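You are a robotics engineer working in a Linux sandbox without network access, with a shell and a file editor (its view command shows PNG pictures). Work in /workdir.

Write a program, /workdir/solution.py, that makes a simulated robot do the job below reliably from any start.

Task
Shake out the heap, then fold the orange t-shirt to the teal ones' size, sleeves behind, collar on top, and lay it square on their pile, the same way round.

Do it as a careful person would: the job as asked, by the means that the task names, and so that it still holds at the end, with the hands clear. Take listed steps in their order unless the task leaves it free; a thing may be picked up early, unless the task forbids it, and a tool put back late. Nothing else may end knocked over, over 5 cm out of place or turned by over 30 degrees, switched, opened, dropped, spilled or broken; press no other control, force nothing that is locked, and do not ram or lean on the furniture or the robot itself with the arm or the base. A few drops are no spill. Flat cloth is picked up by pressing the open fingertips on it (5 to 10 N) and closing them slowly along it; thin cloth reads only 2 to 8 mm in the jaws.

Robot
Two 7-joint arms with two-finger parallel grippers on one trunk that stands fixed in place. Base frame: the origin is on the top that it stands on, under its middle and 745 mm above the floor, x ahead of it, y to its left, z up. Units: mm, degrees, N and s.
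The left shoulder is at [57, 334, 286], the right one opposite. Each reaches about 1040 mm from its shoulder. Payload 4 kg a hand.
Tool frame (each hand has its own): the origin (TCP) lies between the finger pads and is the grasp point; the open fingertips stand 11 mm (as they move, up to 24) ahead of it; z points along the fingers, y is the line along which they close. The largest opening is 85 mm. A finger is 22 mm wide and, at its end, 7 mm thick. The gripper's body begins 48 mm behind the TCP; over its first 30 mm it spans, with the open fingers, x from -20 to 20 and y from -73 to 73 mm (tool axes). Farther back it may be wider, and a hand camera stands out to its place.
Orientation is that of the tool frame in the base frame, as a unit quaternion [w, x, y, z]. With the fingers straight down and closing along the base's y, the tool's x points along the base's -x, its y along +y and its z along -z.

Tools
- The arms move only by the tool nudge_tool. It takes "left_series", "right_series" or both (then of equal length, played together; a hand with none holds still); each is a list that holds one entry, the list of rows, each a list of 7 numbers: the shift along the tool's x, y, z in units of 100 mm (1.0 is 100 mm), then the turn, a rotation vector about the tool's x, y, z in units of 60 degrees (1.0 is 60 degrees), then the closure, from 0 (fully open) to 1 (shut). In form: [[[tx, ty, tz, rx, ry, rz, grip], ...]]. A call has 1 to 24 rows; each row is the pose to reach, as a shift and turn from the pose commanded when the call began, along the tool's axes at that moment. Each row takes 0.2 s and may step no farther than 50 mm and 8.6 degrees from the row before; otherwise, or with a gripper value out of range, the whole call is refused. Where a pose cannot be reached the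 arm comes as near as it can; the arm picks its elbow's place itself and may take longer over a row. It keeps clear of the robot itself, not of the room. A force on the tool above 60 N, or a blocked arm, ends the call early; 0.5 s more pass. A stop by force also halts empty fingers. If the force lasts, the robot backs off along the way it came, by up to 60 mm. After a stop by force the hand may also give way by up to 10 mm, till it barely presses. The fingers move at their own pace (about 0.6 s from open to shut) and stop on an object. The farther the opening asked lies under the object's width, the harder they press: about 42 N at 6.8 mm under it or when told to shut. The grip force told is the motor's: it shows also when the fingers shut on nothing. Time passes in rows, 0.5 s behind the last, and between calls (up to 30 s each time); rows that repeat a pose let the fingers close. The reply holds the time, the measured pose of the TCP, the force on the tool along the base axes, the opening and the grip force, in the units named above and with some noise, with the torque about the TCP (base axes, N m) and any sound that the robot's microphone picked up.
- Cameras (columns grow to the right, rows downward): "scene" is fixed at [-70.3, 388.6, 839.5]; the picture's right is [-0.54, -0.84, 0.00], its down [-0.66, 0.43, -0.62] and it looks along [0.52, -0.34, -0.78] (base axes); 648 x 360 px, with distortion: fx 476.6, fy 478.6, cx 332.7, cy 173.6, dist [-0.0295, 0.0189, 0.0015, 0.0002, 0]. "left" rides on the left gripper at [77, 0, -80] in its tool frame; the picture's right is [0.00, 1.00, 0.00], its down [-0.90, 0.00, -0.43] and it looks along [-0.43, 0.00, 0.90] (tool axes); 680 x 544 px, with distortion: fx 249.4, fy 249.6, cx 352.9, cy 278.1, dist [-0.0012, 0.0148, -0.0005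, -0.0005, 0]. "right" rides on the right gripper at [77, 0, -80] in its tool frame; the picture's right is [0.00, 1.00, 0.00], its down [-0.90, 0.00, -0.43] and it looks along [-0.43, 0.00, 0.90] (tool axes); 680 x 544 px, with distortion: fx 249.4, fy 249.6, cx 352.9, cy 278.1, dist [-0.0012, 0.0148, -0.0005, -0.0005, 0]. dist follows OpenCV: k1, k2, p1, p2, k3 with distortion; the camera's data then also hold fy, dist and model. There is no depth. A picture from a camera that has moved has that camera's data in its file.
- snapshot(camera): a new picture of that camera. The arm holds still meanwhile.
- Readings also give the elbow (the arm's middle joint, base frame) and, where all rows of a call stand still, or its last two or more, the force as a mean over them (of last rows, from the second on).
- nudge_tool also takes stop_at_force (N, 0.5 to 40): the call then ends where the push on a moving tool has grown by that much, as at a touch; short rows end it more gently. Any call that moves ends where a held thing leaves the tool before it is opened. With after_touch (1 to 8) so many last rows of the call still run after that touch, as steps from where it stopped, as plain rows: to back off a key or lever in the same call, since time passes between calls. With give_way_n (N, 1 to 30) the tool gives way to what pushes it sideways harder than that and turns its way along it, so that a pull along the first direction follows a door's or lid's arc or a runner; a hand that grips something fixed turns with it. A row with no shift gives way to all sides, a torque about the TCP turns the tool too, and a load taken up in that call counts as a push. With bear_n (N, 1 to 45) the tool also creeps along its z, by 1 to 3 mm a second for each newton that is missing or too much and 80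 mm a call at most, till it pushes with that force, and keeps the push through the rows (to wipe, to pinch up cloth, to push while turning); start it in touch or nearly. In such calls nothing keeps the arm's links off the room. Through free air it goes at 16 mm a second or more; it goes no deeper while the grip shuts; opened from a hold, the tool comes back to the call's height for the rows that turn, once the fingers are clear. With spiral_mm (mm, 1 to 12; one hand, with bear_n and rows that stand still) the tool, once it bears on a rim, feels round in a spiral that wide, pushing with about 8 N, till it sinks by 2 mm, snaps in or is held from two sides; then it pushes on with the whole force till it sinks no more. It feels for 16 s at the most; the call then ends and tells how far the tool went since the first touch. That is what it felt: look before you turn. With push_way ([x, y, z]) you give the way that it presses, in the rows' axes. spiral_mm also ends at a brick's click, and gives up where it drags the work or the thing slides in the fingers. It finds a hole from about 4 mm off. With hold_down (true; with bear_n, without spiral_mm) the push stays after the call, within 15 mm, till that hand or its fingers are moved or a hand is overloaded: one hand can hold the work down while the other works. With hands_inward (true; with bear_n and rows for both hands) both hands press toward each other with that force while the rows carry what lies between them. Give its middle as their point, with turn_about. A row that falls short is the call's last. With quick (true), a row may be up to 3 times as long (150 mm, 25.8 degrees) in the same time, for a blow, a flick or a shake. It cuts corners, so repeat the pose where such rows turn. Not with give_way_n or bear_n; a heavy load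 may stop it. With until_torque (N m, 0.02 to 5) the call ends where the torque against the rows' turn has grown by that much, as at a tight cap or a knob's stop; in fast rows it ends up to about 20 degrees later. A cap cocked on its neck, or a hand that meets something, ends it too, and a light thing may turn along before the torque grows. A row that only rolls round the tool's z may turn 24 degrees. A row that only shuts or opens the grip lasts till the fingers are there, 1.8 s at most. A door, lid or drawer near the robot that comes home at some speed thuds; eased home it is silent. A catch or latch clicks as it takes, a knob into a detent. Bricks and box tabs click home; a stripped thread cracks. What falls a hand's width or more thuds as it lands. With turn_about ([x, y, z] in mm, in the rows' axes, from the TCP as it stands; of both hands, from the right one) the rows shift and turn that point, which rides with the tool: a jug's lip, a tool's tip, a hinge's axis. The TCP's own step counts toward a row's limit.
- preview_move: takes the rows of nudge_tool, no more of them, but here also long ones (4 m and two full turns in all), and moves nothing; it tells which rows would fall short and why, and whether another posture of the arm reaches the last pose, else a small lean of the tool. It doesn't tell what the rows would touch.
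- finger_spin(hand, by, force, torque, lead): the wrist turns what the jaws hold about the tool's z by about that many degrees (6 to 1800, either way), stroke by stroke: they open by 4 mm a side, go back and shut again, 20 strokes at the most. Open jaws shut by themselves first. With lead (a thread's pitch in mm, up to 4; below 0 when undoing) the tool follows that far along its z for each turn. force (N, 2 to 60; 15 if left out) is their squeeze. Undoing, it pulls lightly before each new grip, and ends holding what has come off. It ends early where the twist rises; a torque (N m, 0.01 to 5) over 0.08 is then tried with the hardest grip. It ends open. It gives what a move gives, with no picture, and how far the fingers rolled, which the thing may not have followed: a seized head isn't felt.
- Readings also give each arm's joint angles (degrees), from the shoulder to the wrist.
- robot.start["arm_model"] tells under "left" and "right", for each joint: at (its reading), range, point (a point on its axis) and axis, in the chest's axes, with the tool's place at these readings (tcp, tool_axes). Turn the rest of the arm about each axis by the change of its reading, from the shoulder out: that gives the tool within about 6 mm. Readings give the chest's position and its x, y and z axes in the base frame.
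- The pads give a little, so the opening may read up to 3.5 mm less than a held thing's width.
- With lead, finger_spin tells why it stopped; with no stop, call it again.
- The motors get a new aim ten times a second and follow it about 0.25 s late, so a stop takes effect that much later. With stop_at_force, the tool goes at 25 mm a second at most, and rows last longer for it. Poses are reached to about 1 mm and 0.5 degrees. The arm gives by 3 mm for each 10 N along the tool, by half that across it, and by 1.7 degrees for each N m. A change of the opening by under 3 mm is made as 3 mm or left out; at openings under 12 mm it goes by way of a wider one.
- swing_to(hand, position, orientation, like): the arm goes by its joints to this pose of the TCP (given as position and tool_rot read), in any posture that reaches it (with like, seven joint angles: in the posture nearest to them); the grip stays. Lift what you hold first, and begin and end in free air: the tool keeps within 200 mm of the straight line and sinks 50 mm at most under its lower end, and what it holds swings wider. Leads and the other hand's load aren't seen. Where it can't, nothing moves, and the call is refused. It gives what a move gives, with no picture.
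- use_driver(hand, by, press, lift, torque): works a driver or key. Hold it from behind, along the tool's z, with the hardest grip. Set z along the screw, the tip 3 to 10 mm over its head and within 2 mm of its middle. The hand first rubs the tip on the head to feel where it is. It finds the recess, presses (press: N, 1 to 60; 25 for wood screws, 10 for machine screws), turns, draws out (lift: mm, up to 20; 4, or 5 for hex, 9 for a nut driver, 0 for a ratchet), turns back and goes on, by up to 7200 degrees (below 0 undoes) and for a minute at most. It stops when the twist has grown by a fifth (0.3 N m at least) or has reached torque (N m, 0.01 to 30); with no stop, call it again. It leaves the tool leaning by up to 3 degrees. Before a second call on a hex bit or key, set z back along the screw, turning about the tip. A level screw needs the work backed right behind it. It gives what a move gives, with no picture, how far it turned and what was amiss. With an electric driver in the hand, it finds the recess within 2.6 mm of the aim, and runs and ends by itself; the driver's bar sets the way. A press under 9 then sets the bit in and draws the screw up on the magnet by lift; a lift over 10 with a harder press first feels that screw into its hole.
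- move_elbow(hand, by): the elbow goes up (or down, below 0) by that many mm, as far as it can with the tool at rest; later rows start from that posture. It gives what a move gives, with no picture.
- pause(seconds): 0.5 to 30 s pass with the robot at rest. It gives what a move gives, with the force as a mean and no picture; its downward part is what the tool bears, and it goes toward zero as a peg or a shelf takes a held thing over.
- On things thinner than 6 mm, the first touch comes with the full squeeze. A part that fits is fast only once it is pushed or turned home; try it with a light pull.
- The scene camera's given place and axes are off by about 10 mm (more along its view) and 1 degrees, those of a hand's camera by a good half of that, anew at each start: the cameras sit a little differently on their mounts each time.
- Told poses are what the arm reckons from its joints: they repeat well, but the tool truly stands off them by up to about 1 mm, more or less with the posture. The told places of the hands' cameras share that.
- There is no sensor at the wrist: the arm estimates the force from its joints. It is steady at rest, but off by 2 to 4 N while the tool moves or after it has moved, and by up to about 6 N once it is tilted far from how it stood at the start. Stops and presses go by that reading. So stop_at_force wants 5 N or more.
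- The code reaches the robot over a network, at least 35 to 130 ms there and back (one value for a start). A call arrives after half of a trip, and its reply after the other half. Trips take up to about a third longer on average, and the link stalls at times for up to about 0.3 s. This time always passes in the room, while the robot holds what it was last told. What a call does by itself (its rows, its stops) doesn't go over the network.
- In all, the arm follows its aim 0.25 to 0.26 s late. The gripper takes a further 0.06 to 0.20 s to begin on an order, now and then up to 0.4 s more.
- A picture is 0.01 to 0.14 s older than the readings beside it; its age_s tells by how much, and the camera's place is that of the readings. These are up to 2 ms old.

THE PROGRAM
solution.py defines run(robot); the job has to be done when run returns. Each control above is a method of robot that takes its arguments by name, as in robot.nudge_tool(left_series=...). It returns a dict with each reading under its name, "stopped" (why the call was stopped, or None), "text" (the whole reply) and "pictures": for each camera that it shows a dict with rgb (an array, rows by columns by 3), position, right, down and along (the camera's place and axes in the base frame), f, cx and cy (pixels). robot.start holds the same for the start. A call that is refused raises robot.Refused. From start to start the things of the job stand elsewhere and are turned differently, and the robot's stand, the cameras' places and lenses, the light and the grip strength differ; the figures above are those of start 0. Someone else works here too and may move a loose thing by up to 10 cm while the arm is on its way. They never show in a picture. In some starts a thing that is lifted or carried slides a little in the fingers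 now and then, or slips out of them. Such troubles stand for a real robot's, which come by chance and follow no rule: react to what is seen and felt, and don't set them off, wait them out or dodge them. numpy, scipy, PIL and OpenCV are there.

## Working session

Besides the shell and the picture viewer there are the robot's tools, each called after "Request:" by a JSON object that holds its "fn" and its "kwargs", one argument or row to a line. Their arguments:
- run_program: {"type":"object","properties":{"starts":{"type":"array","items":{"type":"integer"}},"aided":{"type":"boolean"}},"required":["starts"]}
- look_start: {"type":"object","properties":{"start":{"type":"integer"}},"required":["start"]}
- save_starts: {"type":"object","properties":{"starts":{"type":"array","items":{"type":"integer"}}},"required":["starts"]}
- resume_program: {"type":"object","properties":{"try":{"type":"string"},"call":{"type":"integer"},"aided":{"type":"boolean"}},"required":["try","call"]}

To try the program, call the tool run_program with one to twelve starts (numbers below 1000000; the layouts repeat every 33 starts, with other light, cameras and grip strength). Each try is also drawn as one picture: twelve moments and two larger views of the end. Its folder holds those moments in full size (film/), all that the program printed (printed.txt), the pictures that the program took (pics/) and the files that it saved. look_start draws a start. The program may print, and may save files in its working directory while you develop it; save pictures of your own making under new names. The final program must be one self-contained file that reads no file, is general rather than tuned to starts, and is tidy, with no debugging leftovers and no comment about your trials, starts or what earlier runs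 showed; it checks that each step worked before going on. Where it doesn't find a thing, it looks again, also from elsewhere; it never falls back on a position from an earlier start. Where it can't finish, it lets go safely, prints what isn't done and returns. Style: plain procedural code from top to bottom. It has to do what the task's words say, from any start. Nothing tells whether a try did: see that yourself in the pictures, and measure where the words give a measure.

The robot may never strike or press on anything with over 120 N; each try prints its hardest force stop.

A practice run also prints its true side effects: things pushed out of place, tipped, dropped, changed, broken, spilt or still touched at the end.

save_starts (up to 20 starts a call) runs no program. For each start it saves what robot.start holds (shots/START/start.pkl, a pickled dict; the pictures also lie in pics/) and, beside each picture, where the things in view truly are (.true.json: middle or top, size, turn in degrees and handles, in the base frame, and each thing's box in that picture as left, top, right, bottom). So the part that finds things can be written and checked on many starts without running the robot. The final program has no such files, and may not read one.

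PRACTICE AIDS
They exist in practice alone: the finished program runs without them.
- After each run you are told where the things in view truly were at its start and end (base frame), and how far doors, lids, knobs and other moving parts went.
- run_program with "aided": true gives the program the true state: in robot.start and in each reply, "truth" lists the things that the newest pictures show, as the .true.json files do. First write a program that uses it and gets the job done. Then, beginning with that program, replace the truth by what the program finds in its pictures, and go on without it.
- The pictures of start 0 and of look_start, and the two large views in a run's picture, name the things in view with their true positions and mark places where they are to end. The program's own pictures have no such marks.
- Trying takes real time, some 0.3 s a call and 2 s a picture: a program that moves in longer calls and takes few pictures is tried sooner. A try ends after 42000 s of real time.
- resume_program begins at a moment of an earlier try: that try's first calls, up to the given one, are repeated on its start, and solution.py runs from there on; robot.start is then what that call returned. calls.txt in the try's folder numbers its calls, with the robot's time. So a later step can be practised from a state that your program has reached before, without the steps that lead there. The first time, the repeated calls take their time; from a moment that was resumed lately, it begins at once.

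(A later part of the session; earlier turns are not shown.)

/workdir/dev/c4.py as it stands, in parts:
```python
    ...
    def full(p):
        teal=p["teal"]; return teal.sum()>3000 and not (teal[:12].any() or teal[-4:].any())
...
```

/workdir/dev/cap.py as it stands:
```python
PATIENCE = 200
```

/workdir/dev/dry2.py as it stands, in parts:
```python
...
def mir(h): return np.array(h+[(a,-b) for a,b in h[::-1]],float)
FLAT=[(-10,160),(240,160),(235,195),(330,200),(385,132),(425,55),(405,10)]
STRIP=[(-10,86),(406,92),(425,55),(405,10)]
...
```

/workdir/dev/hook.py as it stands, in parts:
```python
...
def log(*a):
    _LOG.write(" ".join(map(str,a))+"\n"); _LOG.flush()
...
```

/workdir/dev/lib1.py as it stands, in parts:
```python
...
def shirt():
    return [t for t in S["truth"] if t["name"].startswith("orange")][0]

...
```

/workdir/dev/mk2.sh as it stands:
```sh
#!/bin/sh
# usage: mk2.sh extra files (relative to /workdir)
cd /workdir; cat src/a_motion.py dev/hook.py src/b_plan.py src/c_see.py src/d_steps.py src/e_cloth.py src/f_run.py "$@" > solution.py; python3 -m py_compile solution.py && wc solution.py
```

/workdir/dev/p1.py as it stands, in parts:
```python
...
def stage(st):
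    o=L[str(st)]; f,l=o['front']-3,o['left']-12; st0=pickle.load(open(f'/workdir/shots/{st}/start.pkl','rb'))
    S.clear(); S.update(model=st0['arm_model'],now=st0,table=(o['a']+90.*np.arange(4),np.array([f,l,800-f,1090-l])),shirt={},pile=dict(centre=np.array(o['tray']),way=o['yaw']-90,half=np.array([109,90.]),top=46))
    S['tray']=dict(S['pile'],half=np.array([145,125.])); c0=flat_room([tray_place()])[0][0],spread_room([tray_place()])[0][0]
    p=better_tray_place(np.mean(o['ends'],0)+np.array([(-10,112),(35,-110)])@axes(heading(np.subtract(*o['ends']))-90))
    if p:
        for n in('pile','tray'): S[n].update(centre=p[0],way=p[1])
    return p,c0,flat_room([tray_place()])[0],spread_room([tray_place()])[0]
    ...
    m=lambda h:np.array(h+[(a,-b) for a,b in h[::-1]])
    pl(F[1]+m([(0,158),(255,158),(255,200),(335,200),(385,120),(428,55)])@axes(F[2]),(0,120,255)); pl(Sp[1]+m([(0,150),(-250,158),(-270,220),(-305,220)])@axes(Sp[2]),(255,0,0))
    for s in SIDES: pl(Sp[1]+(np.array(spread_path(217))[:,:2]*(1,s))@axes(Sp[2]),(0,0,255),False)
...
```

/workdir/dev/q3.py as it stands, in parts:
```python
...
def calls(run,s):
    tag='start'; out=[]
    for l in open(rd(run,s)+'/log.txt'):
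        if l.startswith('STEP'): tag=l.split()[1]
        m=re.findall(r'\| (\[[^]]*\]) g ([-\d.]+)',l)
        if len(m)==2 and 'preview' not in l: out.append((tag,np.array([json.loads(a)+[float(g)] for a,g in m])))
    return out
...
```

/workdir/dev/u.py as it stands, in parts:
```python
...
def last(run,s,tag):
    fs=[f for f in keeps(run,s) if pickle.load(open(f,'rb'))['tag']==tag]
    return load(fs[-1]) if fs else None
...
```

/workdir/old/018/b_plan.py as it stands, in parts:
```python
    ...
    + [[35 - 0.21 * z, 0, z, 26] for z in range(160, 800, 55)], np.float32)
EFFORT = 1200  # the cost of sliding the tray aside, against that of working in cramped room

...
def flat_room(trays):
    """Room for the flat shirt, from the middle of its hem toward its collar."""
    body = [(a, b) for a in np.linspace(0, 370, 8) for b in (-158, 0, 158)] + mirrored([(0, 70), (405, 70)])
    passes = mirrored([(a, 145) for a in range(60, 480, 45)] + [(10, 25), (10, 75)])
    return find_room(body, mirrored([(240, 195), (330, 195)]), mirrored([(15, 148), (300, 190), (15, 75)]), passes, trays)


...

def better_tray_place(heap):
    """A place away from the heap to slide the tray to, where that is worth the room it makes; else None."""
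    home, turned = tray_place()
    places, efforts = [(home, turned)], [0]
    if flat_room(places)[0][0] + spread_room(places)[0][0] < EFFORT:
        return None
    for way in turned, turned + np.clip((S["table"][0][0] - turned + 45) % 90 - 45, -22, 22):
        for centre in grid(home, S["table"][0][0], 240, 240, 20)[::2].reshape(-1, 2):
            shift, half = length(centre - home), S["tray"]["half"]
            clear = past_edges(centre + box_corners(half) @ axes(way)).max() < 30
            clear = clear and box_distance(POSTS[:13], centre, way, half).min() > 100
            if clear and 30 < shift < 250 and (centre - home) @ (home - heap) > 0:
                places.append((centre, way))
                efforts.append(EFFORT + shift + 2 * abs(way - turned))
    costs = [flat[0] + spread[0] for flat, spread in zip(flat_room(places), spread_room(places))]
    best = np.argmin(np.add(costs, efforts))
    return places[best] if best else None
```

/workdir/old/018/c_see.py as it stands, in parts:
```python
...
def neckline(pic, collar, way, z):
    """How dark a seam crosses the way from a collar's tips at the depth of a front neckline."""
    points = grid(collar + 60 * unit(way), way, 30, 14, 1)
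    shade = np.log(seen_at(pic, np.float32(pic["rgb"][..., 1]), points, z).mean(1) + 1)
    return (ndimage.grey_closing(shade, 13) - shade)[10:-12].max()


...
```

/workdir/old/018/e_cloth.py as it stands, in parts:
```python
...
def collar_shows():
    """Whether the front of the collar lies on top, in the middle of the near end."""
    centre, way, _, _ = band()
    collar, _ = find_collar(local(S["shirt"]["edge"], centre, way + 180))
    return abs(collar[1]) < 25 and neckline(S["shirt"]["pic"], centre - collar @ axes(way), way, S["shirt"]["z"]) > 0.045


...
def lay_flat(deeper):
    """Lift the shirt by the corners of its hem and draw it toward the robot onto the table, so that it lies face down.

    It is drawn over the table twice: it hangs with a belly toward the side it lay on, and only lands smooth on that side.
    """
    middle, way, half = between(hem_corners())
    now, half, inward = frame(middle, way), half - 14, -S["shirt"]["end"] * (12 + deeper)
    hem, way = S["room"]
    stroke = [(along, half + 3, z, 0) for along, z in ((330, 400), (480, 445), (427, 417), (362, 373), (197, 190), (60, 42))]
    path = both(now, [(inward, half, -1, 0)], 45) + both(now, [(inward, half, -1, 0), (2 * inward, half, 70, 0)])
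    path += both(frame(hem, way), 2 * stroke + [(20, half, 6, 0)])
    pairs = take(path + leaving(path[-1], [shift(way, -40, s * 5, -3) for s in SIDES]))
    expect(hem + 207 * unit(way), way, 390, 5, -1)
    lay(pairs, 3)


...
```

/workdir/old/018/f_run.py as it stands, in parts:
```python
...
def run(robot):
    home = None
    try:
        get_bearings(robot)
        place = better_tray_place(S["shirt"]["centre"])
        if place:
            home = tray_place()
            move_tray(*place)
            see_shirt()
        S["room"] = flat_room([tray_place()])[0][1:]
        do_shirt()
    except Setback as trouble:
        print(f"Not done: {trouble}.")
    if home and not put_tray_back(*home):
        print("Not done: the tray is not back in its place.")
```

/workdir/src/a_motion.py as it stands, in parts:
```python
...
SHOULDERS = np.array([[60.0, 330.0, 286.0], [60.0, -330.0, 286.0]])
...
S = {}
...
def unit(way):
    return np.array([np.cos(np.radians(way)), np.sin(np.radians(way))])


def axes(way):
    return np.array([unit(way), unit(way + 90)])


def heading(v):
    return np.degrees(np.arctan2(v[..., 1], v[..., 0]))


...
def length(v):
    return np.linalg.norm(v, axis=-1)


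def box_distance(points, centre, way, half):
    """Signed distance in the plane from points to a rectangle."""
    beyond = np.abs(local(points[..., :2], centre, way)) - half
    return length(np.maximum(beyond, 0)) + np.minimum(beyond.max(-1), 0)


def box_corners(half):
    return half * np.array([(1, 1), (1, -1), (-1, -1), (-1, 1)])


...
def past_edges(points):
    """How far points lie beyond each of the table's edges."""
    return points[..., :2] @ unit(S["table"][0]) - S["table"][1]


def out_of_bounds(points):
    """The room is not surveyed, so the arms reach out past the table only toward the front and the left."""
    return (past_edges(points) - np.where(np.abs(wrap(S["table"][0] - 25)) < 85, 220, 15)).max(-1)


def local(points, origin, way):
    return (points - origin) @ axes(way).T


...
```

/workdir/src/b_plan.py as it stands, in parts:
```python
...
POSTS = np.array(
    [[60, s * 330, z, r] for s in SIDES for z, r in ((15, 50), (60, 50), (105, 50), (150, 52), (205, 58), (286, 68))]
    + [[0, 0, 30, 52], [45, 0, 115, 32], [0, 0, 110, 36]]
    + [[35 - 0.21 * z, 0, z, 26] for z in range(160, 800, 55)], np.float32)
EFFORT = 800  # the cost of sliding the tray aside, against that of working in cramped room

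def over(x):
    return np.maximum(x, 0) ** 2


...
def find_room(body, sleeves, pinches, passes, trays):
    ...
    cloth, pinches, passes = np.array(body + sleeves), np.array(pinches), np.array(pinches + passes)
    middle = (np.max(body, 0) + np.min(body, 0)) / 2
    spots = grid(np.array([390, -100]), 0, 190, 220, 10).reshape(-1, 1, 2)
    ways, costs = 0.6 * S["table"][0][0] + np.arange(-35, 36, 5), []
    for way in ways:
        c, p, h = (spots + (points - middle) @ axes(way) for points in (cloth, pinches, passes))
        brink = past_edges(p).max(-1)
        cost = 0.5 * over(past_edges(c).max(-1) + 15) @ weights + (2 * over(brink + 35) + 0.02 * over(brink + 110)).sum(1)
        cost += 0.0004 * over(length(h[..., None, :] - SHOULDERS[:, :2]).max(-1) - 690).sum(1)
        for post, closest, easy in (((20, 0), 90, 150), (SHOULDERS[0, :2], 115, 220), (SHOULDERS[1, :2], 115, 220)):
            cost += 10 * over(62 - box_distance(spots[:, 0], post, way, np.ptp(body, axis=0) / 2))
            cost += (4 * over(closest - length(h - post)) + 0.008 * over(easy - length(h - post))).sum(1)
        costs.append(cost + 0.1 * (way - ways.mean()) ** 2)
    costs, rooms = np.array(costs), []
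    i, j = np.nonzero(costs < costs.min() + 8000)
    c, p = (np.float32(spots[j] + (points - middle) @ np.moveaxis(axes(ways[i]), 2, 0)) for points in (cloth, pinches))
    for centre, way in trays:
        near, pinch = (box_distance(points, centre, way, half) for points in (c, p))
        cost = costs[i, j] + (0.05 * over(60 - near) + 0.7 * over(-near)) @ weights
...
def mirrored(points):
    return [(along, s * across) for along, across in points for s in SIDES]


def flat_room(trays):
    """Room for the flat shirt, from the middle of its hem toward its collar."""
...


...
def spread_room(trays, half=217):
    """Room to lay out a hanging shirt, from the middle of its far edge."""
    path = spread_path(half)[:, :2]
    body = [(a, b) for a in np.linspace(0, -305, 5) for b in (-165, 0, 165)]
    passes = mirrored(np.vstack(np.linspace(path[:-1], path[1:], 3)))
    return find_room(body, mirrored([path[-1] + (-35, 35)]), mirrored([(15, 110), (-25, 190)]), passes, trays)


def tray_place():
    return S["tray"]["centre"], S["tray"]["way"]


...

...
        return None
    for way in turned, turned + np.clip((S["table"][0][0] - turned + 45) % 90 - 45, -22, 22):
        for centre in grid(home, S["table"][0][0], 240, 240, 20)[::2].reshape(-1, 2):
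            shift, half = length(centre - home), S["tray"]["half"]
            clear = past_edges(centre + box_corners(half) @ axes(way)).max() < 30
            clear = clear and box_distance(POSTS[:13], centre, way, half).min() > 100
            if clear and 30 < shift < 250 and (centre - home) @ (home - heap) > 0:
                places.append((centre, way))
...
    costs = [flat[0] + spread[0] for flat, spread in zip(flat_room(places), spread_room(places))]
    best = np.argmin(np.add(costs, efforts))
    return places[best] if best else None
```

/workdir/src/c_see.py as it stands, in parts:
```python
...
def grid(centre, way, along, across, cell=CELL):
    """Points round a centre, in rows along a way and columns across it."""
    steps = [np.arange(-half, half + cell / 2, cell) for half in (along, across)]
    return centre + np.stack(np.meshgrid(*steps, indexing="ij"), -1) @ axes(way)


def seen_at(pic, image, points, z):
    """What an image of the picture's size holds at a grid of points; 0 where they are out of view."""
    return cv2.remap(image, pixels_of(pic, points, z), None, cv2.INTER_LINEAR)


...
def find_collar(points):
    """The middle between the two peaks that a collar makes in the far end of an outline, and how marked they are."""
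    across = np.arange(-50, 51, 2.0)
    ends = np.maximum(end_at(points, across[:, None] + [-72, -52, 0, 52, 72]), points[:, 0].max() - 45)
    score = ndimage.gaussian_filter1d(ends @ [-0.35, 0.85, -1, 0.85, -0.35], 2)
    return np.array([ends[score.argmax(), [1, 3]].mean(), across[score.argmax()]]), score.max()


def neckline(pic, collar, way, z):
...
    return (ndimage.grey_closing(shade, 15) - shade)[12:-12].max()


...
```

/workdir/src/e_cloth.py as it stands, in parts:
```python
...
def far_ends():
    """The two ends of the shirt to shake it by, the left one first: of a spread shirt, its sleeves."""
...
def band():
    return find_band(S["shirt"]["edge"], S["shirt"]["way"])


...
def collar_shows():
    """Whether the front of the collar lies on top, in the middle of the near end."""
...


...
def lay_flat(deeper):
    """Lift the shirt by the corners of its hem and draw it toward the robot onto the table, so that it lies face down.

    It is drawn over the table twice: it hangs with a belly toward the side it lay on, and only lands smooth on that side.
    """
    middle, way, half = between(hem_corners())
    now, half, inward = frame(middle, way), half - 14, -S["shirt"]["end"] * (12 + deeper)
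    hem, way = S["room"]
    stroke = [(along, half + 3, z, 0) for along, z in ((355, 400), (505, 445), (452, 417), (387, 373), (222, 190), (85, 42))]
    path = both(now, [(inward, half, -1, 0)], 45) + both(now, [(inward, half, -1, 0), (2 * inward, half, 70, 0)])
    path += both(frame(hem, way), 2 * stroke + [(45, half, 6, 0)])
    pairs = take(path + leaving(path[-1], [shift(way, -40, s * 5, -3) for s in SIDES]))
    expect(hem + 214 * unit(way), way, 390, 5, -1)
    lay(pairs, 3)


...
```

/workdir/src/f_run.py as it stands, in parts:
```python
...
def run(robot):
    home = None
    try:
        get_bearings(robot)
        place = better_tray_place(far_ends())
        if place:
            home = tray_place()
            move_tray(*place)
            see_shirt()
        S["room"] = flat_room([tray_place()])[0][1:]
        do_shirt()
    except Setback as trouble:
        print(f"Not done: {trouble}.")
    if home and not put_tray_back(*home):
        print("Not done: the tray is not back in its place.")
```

```bash
cd /workdir && cat dev/ed.py && cat > /tmp/e1.py <<'E'
import re
def rep(path, *pairs):
    s=open(path).read()
    for a,b in pairs:
        assert s.count(a)==1,(path,a,s.count(a)); s=s.replace(a,b)
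    open(path,'w').write(s)
E
cp /tmp/e1.py dev/rep.py; cat > /tmp/e2.py <<'E'
exec(open('/workdir/dev/rep.py').read())
rep('src/c_see.py',('''    """How dark a seam crosses the way from a collar's tips at the depth of a front neckline."""
    points = grid(collar + 60 * unit(way), way, 30, 14, 1)
    shade = np.log(seen_at(pic, np.float32(pic["rgb"][..., 1]), points, z).mean(1) + 1)
    return (ndimage.grey_closing(shade, 13) - shade)[10:-12].max()
''','''    """How dark a seam arcs across the way from a collar's tips, at the depth of a front neckline."""
    deep, across = np.mgrid[25:90, -40:41]
    arcs = collar + np.stack([deep - across ** 2 / 65, across], -1) @ axes(way)
    shade = np.log(seen_at(pic, np.float32(pic["rgb"][..., :2].sum(-1)), arcs, z).mean(1) + 1)
    return (ndimage.grey_closing(shade, 15) - shade)[12:-12].max()
'''))
rep('src/e_cloth.py',('''    centre, way, _, _ = band()
    collar, _ = find_collar(local(S["shirt"]["edge"], centre, way + 180))
    return abs(collar[1]) < 25 and neckline(S["shirt"]["pic"], centre - collar @ axes(way), way, S["shirt"]["z"]) > 0.045
''','''    (centre, way, _, _), shirt = band(), S["shirt"]
    collar, _ = find_collar(local(shirt["edge"], centre, way + 180))
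    seams = [neckline(shirt["pic"], centre - (collar + (0, off)) @ axes(way), way, shirt["z"]) for off in range(-12, 13, 4)]
    return abs(collar[1]) < 25 and max(seams) > 0.035
'''),
('''((330, 400), (480, 445), (427, 417), (362, 373), (197, 190), (60, 42))''','''((355, 400), (505, 445), (452, 417), (387, 373), (222, 190), (85, 42))'''),
('''[(20, half, 6, 0)]''','''[(45, half, 6, 0)]'''),
('''hem + 207 * unit(way)''','''hem + 214 * unit(way)'''))
rep('src/b_plan.py',('''    body = [(a, b) for a in np.linspace(0, 370, 8) for b in (-158, 0, 158)] + mirrored([(0, 70), (405, 70)])
    passes = mirrored([(a, 145) for a in range(60, 480, 45)] + [(10, 25), (10, 75)])
    return find_room(body, mirrored([(240, 195), (330, 195)]), mirrored([(15, 148), (300, 190), (15, 75)]), passes, trays)
''','''    body = [(a, b) for a in np.linspace(0, 345, 8) for b in (-158, 0, 158)] + mirrored([(0, 70), (385, 120), (420, 60)])
    passes = mirrored([(a, 145) for a in range(55, 506, 45)] + [(10, 25), (10, 75)])
    return find_room(body, mirrored([(255, 200), (335, 200)]), mirrored([(15, 148), (305, 195), (8, 70)]), passes, trays)
'''),
('''def better_tray_place(heap):
    """A place away from the heap to slide the tray to, where that is worth the room it makes; else None."""
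    home, turned = tray_place()
    places, efforts = [(home, turned)], [0]
    if flat_room(places)[0][0] + spread_room(places)[0][0] < EFFORT:
        return None
''','''def better_tray_place(ends):
    """A place to slide the tray to, away from the heap's two ends, where that is worth the room it makes; else None."""
    def snagging(centre, way):
        """Cloth that is pinched right beside the rim may catch on it."""
        return 6 * over(45 - box_distance(ends, centre, way, S["tray"]["half"]).min())

    (home, turned), heap = tray_place(), ends.mean(0)
    places, efforts = [(home, turned)], [snagging(home, turned)]
    if efforts[0] + flat_room(places)[0][0] + spread_room(places)[0][0] < EFFORT:
        return None
'''),
('''EFFORT + shift + 2 * abs(way - turned))''','''EFFORT + shift + 2 * abs(way - turned) + snagging(centre, way))'''),
('EFFORT = 1200','EFFORT = 800'))
rep('src/f_run.py',('better_tray_place(S["shirt"]["centre"])','better_tray_place(far_ends())'))
rep('dev/p1.py',("better_tray_place(np.array(o['heap']))","better_tray_place(np.mean(o['ends'],0)+np.array([(-10,112),(35,-110)])@axes(heading(np.subtract(*o['ends']))-90))"),
("(240,158),(240,195),(330,195),(380,132),(415,55)","(255,158),(255,200),(335,200),(385,120),(428,55)"))
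E
python3 /tmp/e2.py && cat > dev/q5.py <<'E'
__name__='x'
exec(open('/workdir/dev/q3.py').read())
im=np.full((560,560,3),255,np.uint8); im2=im.copy()
for s in sys.argv[2:]:
    C=calls(sys.argv[1],s)
    q=[q for t,q in C if t=='flat' and q[0,6]<12][-1]
    way=heading(q[0,:2]-q[1,:2])-90; o=q[:,:2].mean(0)-45*unit(way)
    e=local(last(sys.argv[1],s,'flat')['shirt']['edge'],o,way); cv2.polylines(im,[np.int32((np.array([480,280])-e)[:,::-1])],True,(0,120,255))
    q=[q for t,q in C if t=='shake' and q[0,6]<12][-1]
    way=heading(q[0,:2]-q[1,:2])-90; o=q[:,:2].mean(0)+275*unit(way)
    e=local(last(sys.argv[1],s,'shake')['shirt']['edge'],o,way); cv2.polylines(im2,[np.int32((np.array([120,280])-e)[:,::-1])],True,(0,120,255))
find_room=lambda *a:a
for I,f,c in((im,flat_room,480),(im2,spread_room,120)):
  for P,col in zip(f(0)[:3],((0,0,0),(255,0,0),(0,160,0))):
    for p in P: cv2.circle(I,(int(280-p[1]),int(c-p[0])),4,col,-1)
cv2.imwrite('/workdir/pics/v2.png',np.hstack([im,im2]))
E
python3 dev/q5.py 018 234 238 242 246 263 253 243 249 260 261 248; python3 dev/p1.py 22 3 15 2 23 0 4 5 7 11 17 25 32 18 31 12 10 9 20 27
```

```text
def sub(s,a,b):
    assert s.count(a)==1,(s.count(a),a); return s.replace(a,b)
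def cut(s,a,b,new):
    i=s.index(a); j=s.index(b,i) if b else len(s); return s[:i]+new+s[j:]
def edit(f,fn):
    s=fn(open('/workdir/'+f).read()); open('/workdir/'+f,'w').write(s)
22 [21759. 18582.] moved 244 4104 806 cpu 4.7
3 [ 4186. 10009.] moved 226 91 116 cpu 7.8
15 [18713.  9807.] moved 226 193 357 cpu 10.3
2 [ 7351. 11428.] moved 244 305 238 cpu 6.9
23 [16592. 10614.] moved 233 430 446 cpu 6.2
0 [4150. 3855.] moved 233 221 188 cpu 3.1
4 [2104. 1476.] moved 241 46 9 cpu 10.2
5 [3802. 4006.] moved 233 209 67 cpu 5.6
7 [6296. 1470.] moved 244 74 49 cpu 6.6
11 [500. 668.] moved 161 44 35 cpu 8.1
17 [ 618. 1205.] moved 200 32 38 cpu 9.1
25 [1351.  769.] moved 200 28 11 cpu 10.5
32 [3987. 2822.] moved 189 214 164 cpu 3.9
18 [106.  58.]  106 58 cpu 2.0
31 [11. 16.] moved 40 7 11 cpu 5.5
12 [371.  92.] moved 108 101 52 cpu 6.0
10 [123.  97.] moved 72 79 46 cpu 5.0
9 [141.  91.]  141 91 cpu 2.0
20 [578. 134.]  578 134 cpu 1.6
27 [94. 77.]  94 77 cpu 2.0
```

View /workdir/pics/v2.png

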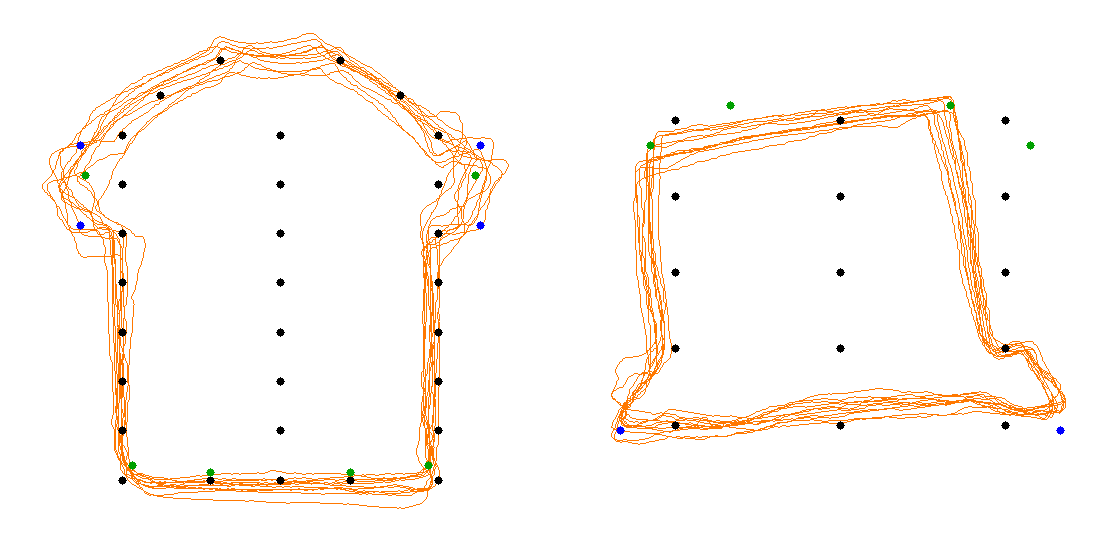

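View /workdir/pics/v.png

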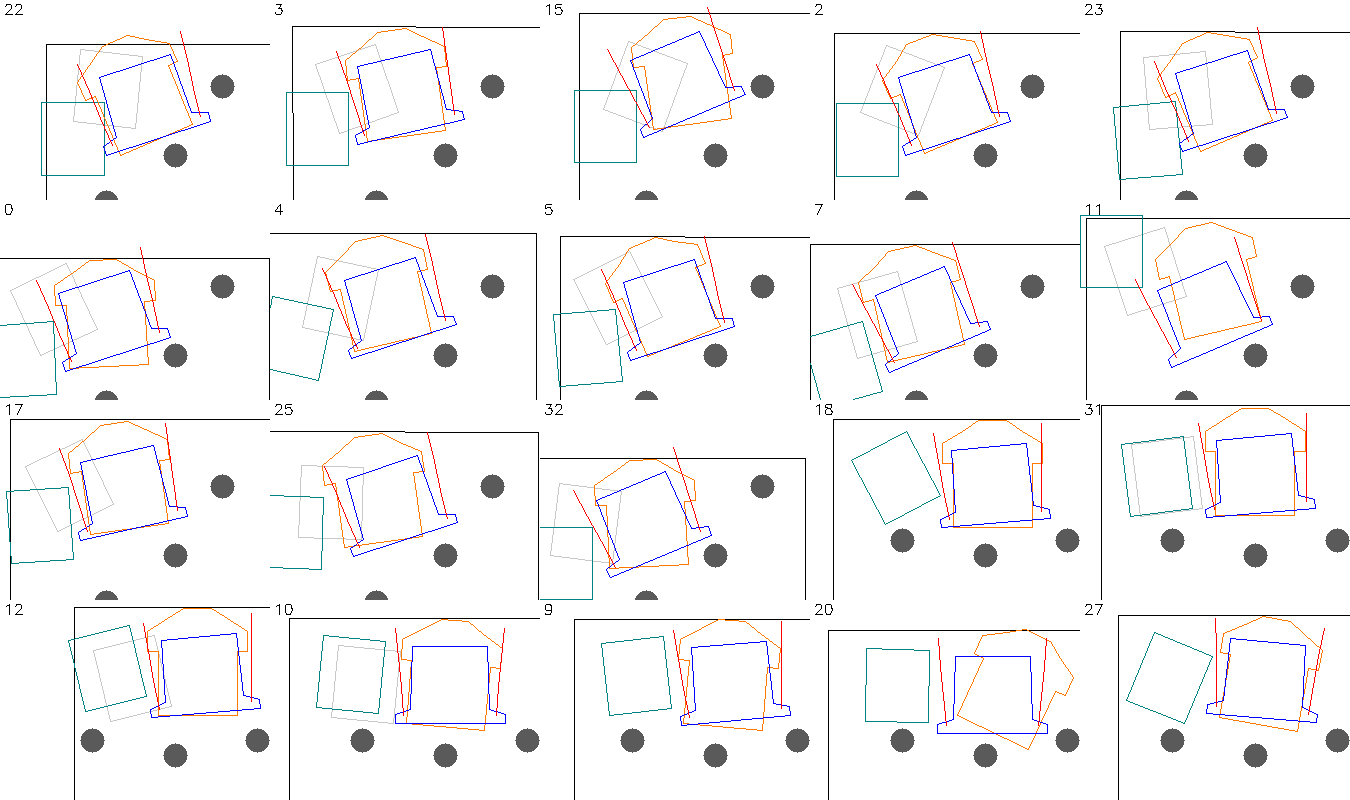

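```bash
cd /workdir && cat > /tmp/e2.py <<'E'
exec(open('/workdir/dev/rep.py').read())
rep('src/b_plan.py',('''            shift, half = length(centre - home), S["tray"]["half"]
            clear = past_edges(centre + box_corners(half) @ axes(way)).max() < 30
            clear = clear and box_distance(POSTS[:13], centre, way, half).min() > 100
            if clear and 30 < shift < 250 and (centre - home) @ (home - heap) > 0:
                places.append((centre, way))
                efforts.append(EFFORT + shift + 2 * abs(way - turned) + snagging(centre, way))
''','''            far, jut = length(centre - home), past_edges(centre + box_corners(half) @ axes(way)).max(0)
            clear = jut.max() < 48 and box_distance(POSTS[:13], centre, way, half).min() > 100
            if clear and 30 < far < 280 and (centre - home) @ (home - ends.mean(0)) > 0:
                awkward = 0.2 * over(jut - 15).sum() + 0.02 * over(length(centre - SHOULDERS[:, :2]).max() - 650)
                places.append((centre, way))
                efforts.append(EFFORT + far + 2 * abs(way - turned) + awkward + snagging(centre, way))
'''),
('''    (home, turned), heap = tray_place(), ends.mean(0)
    places''','''    places'''),
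('''    def snagging(centre, way):
''','''    (home, turned), half = tray_place(), S["tray"]["half"]

    def snagging(centre, way):
'''),
('''box_distance(ends, centre, way, S["tray"]["half"])''','''box_distance(ends, centre, way, half)'''))
rep('dev/dry2.py',("FLAT=[(-10,160),(240,160),(235,195),(330,200),(385,132),(425,55),(405,10)]","FLAT=[(-8,160),(250,160),(245,195),(320,210),(380,132),(428,55),(408,10)]"))
E
python3 /tmp/e2.py && sh dev/mk2.sh dev/e8.py dev/cap.py && (OMP_NUM_THREADS=1 timeout 570 python3 dev/dry2.py $(seq 0 15) > /tmp/d1.txt 2>&1 & OMP_NUM_THREADS=1 timeout 570 python3 dev/dry2.py $(seq 16 32) > /tmp/d2.txt 2>&1; wait; cat /tmp/d1.txt /tmp/d2.txt | grep -v collar | sed 's/start(-j2 6)//')
```

```text
 1399  8812 65696 solution.py
0 cpu 20 t 153 sw 8  tray(sR 248) flat(-j2 -0)
1 cpu 17 t 122 sw 6  pile(lean 33) tray()
2 cpu 24 t 162 sw 14  tray(sR 251) pile(-j2 -2)
3 cpu 27 t 163 sw 9  tray() shake(-j2 -3) pile(-j2 1)
4 cpu 24 t 159 sw 7  tray()
5 cpu 23 t 156 sw 10  tray() pile(-j2 3)
6 cpu 19 t 123 sw 7  tray()
7 cpu 27 t 152 sw 12  tray(sR 254) shake(-j2 -3) flat(-j2 1) pile(-j2 2)
8 cpu 17 t 124 sw 8  shake(j7 167) flat(lean 41) tray()
9 cpu 20 t 120 sw 7  left(-j2 -2) half(j7 162) pile(lean 38 j7 159) tray()
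10 cpu 26 t 153 sw 8  tray() half(j7 166) pile(lean 32 -j2 -1 j7 158)
11 cpu 26 t 154 sw 8  tray() flat(lean 39 -j2 -2) half(j7 159)
12 cpu 25 t 158 sw 13  tray() pile(lean 44)
13 cpu 18 t 122 sw 11  pile(-j2 1) tray()
14 cpu 18 t 119 sw 6  tray()
15 cpu 30 t 158 sw 13  tray() shake(lean 33) flat(lean 38 -j2 -1) half(-j2 -1) pile(-j2 -0)
16 cpu 20 t 122 sw 10  pile(lean 37) tray()
17 cpu 27 t 153 sw 10  tray() flat(lean 38 -j2 -3) half(sR 417) pile(j7 161)
18 cpu 18 t 121 sw 8  half(j7 161) pile(lean 67) tray()
19 cpu 16 t 120 sw 9  left(-j2 -3) pile(lean 33) tray()
fold_side: the arms cannot follow the path.
20 cpu 25 t 150 sw 20  flat(lean 34 elb -57 -j2 14) right(elb -51) pile(lean 77 -j2 8) tray()
21 cpu 17 t 120 sw 8  flat(lean 43) tray()
22 cpu 22 t 163 sw 12  tray(sL 271) shake(-j2 3) pile(sR 1296 -j2 -2)
23 cpu 27 t 162 sw 12  tray(sL 271) shake(lean 33 -j2 2) pile(-j2 -1)
24 cpu 20 t 118 sw 6  pile(lean 32) tray()
25 cpu 32 t 159 sw 11  tray()
26 cpu 20 t 121 sw 7  left(-j2 -3) pile(lean 37) tray()
27 cpu 18 t 123 sw 10  left(-j2 -2) half(j7 166) pile(lean 73 -j2 0) tray()
28 cpu 17 t 123 sw 13  tray()
29 cpu 17 t 119 sw 6  pile(lean 32) tray()
30 cpu 17 t 120 sw 9  half(j7 160) tray()
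31 cpu 24 t 149 sw 9  tray() pile(lean 32 -j2 -1)
32 cpu 22 t 153 sw 7  tray(sR 299) shake(j7 160) flat(-j2 -1)
```

```bash
cd /workdir && python3 dev/p1.py 22 23 2 11 12 10 31 25 17 15
```

```text
22 [21759. 18582.] moved 256 3260 652 cpu 4.8
23 [16592. 10614.] moved 244 332 330 cpu 6.1
2 [ 7351. 11428.] moved 269 154 93 cpu 7.2
11 [500. 668.] moved 144 57 148 cpu 9.0
12 [371.  92.] moved 120 71 51 cpu 6.3
10 [123.  97.] moved 57 82 53 cpu 6.0
31 [11. 16.] moved 40 7 11 cpu 7.6
25 [1351.  769.] moved 171 115 62 cpu 11.4
17 [ 618. 1205.] moved 144 69 166 cpu 9.4
15 [18713.  9807.] moved 256 165 280 cpu 10.1
```

View /workdir/pics/v.png

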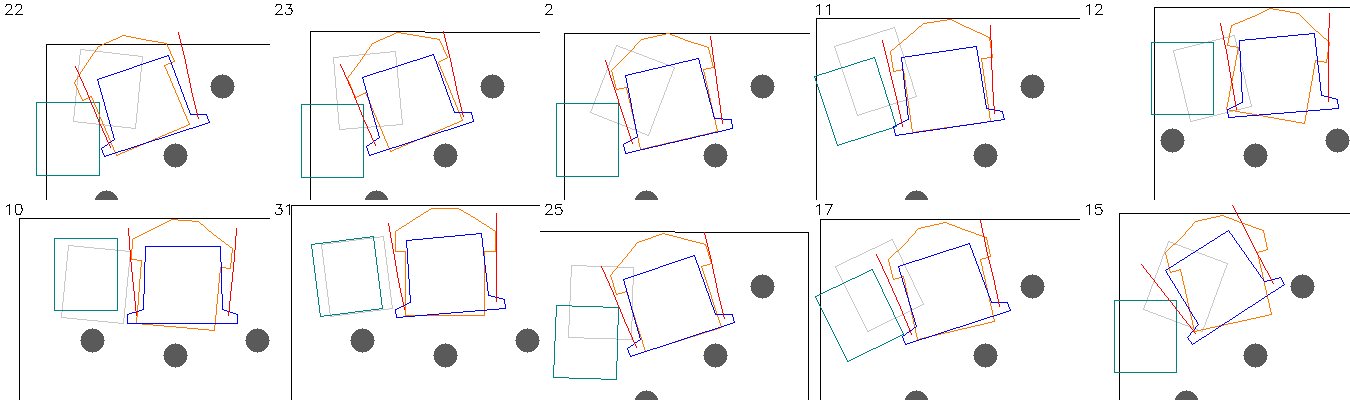

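```bash
cd /workdir && cat > /tmp/e2.py <<'E'
exec(open('/workdir/dev/rep.py').read())
rep('src/b_plan.py',('(385, 120), (420, 60)','(378, 120), (412, 60)'),
('''        cost += 0.0004 * over(length(h[..., None, :] - SHOULDERS[:, :2]).max(-1) - 690).sum(1)
''','''        cost += 0.0004 * over(length(h[..., None, :] - SHOULDERS[:, :2]).max(-1) - 690).sum(1)
        cost += 0.01 * over(out_of_bounds(h) + 220).sum(1) * (False)
'''))
s=open('src/b_plan.py').read().replace("        cost += 0.01 * over(out_of_bounds(h) + 220).sum(1) * (False)\n","        cost += 0.01 * over(SHOULDERS[1, 1] + 50 - h[..., 1]).sum(1)\n"); open('src/b_plan.py','w').write(s)
E
python3 /tmp/e2.py; python3 dev/p1.py 20 1 6 8 9 13 14 16 18 19 21 24 26 27 28 29 30 10 12 22 | awk '{printf "%s; ",$0}' | sed 's/cpu [0-9.]*//g'
```

```text
20 [586. 134.]  586 134 ; 1 [ 69. 130.]  69 130 ; 6 [ 93. 116.]  93 116 ; 8 [1190.  835.] moved 184 39 31 ; 9 [106.  91.]  106 91 ; 13 [10.  5.]  10 5 ; 14 [28. 15.]  28 15 ; 16 [74. 83.]  74 83 ; 18 [84. 58.]  84 58 ; 19 [58. 37.]  58 37 ; 21 [298. 213.]  298 213 ; 24 [41. 32.]  41 32 ; 26 [105.  66.]  105 66 ; 27 [73. 77.]  73 77 ; 28 [210. 485.]  210 485 ; 29 [48. 49.]  48 49 ; 30 [ 9. 13.]  9 13 ; 10 [ 97. 100.] moved 57 67 53 ; 12 [586. 919.] moved 120 64 71 ; 22 [21226. 18675.] moved 256 2758 723 ; 
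```

View /workdir/pics/v.png

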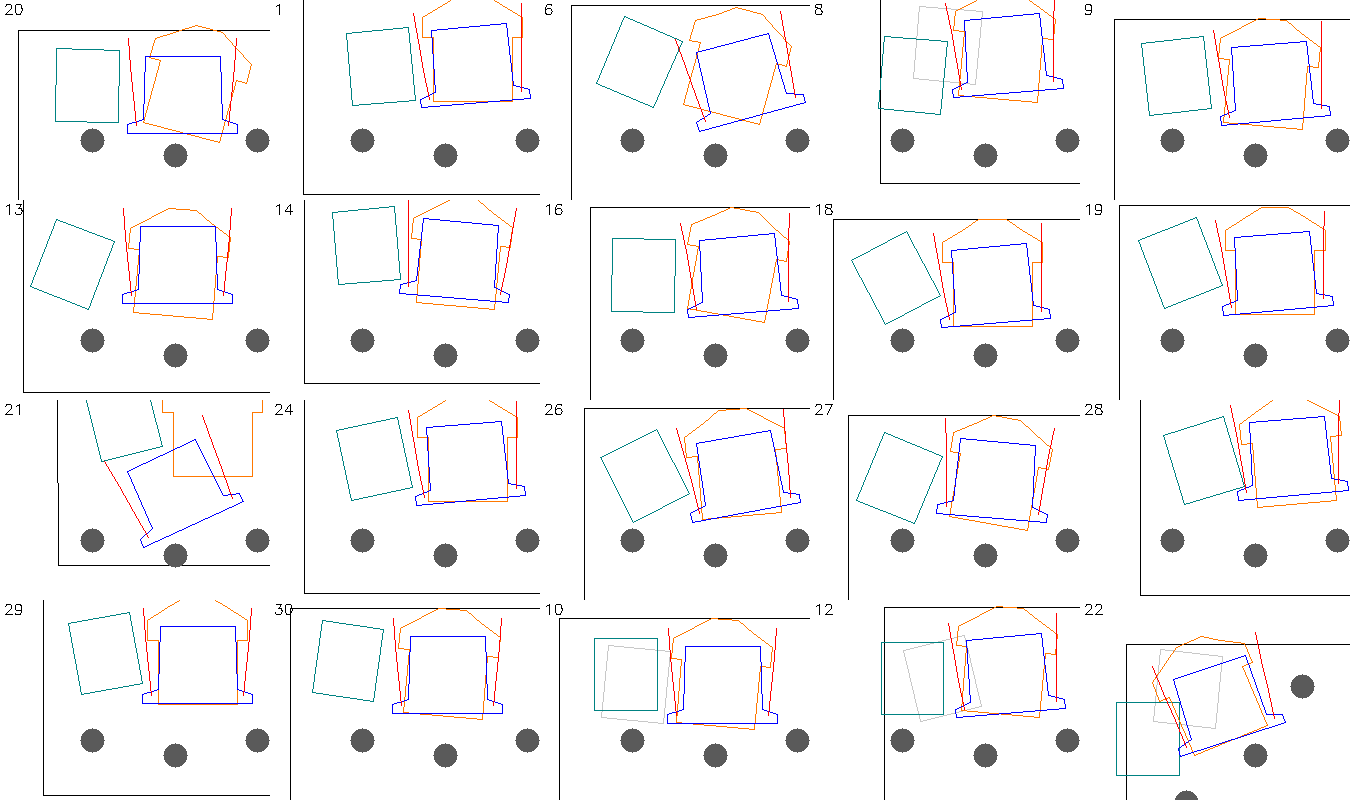

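```bash
cd /workdir && cat > /tmp/e2.py <<'E'
exec(open('/workdir/dev/rep.py').read())
rep('src/b_plan.py',('over(SHOULDERS[1, 1] + 50 - h[..., 1])','over(np.abs(h[..., 1]) + 50 - SHOULDERS[0, 1])'))
E
python3 /tmp/e2.py && sh dev/mk2.sh dev/e8.py && (OMP_NUM_THREADS=1 timeout 570 python3 dev/dry2.py 20 8 21 28 32 12 22 7 15 > /tmp/d1.txt 2>&1 & OMP_NUM_THREADS=1 timeout 570 python3 dev/dry2.py 0 10 11 23 25 31 17 6 18 > /tmp/d2.txt 2>&1; wait; cat /tmp/d1.txt /tmp/d2.txt | grep -v collar | sed 's/start(-j2 6)//')
```

```text
 1399  8820 65758 solution.py
20 cpu 22 t 126 sw 9  pile(lean 67 -j2 5) tray()
8 cpu 35 t 154 sw 9  tray() flat(lean 34) pile(lean 35)
21 cpu 20 t 119 sw 5  flat(lean 47) tray()
28 cpu 19 t 122 sw 9  flat(lean 33) tray()
32 cpu 23 t 153 sw 8  tray(sR 299) shake(j7 160) flat(-j2 -1)
12 cpu 27 t 156 sw 9  tray() left(-j2 -2) half(j7 159) pile(lean 44)
22 cpu 28 t 167 sw 10  tray(sL 271) shake(-j2 2) pile(-j2 -1)
7 cpu 28 t 152 sw 11  tray(sR 254) shake(-j2 -3) flat(lean 33 -j2 1)
15 cpu 32 t 158 sw 16  tray(sR 250) shake(lean 33)
0 cpu 23 t 152 sw 7  tray(sR 248) flat(-j2 -2)
10 cpu 25 t 152 sw 9  tray() half(j7 160) pile(lean 32 -j2 -2)
11 cpu 29 t 157 sw 11  tray() shake(-j2 -1) flat(lean 35)
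23 cpu 27 t 161 sw 13  tray(sL 271) shake(lean 33 -j2 4) pile(-j2 -3)
25 cpu 29 t 160 sw 10  tray() pile(-j2 0)
31 cpu 29 t 149 sw 9  tray() pile(lean 32 -j2 -1)
17 cpu 33 t 158 sw 9  tray() half(sR 158)
6 cpu 21 t 123 sw 9  tray()
18 cpu 21 t 122 sw 8  left(-j2 -3) half(j7 165) pile(lean 67) tray()
```

```bash
cd /workdir && mkdir -p old/020 && cp src/*.py old/020/
```

```text
(no output)
```

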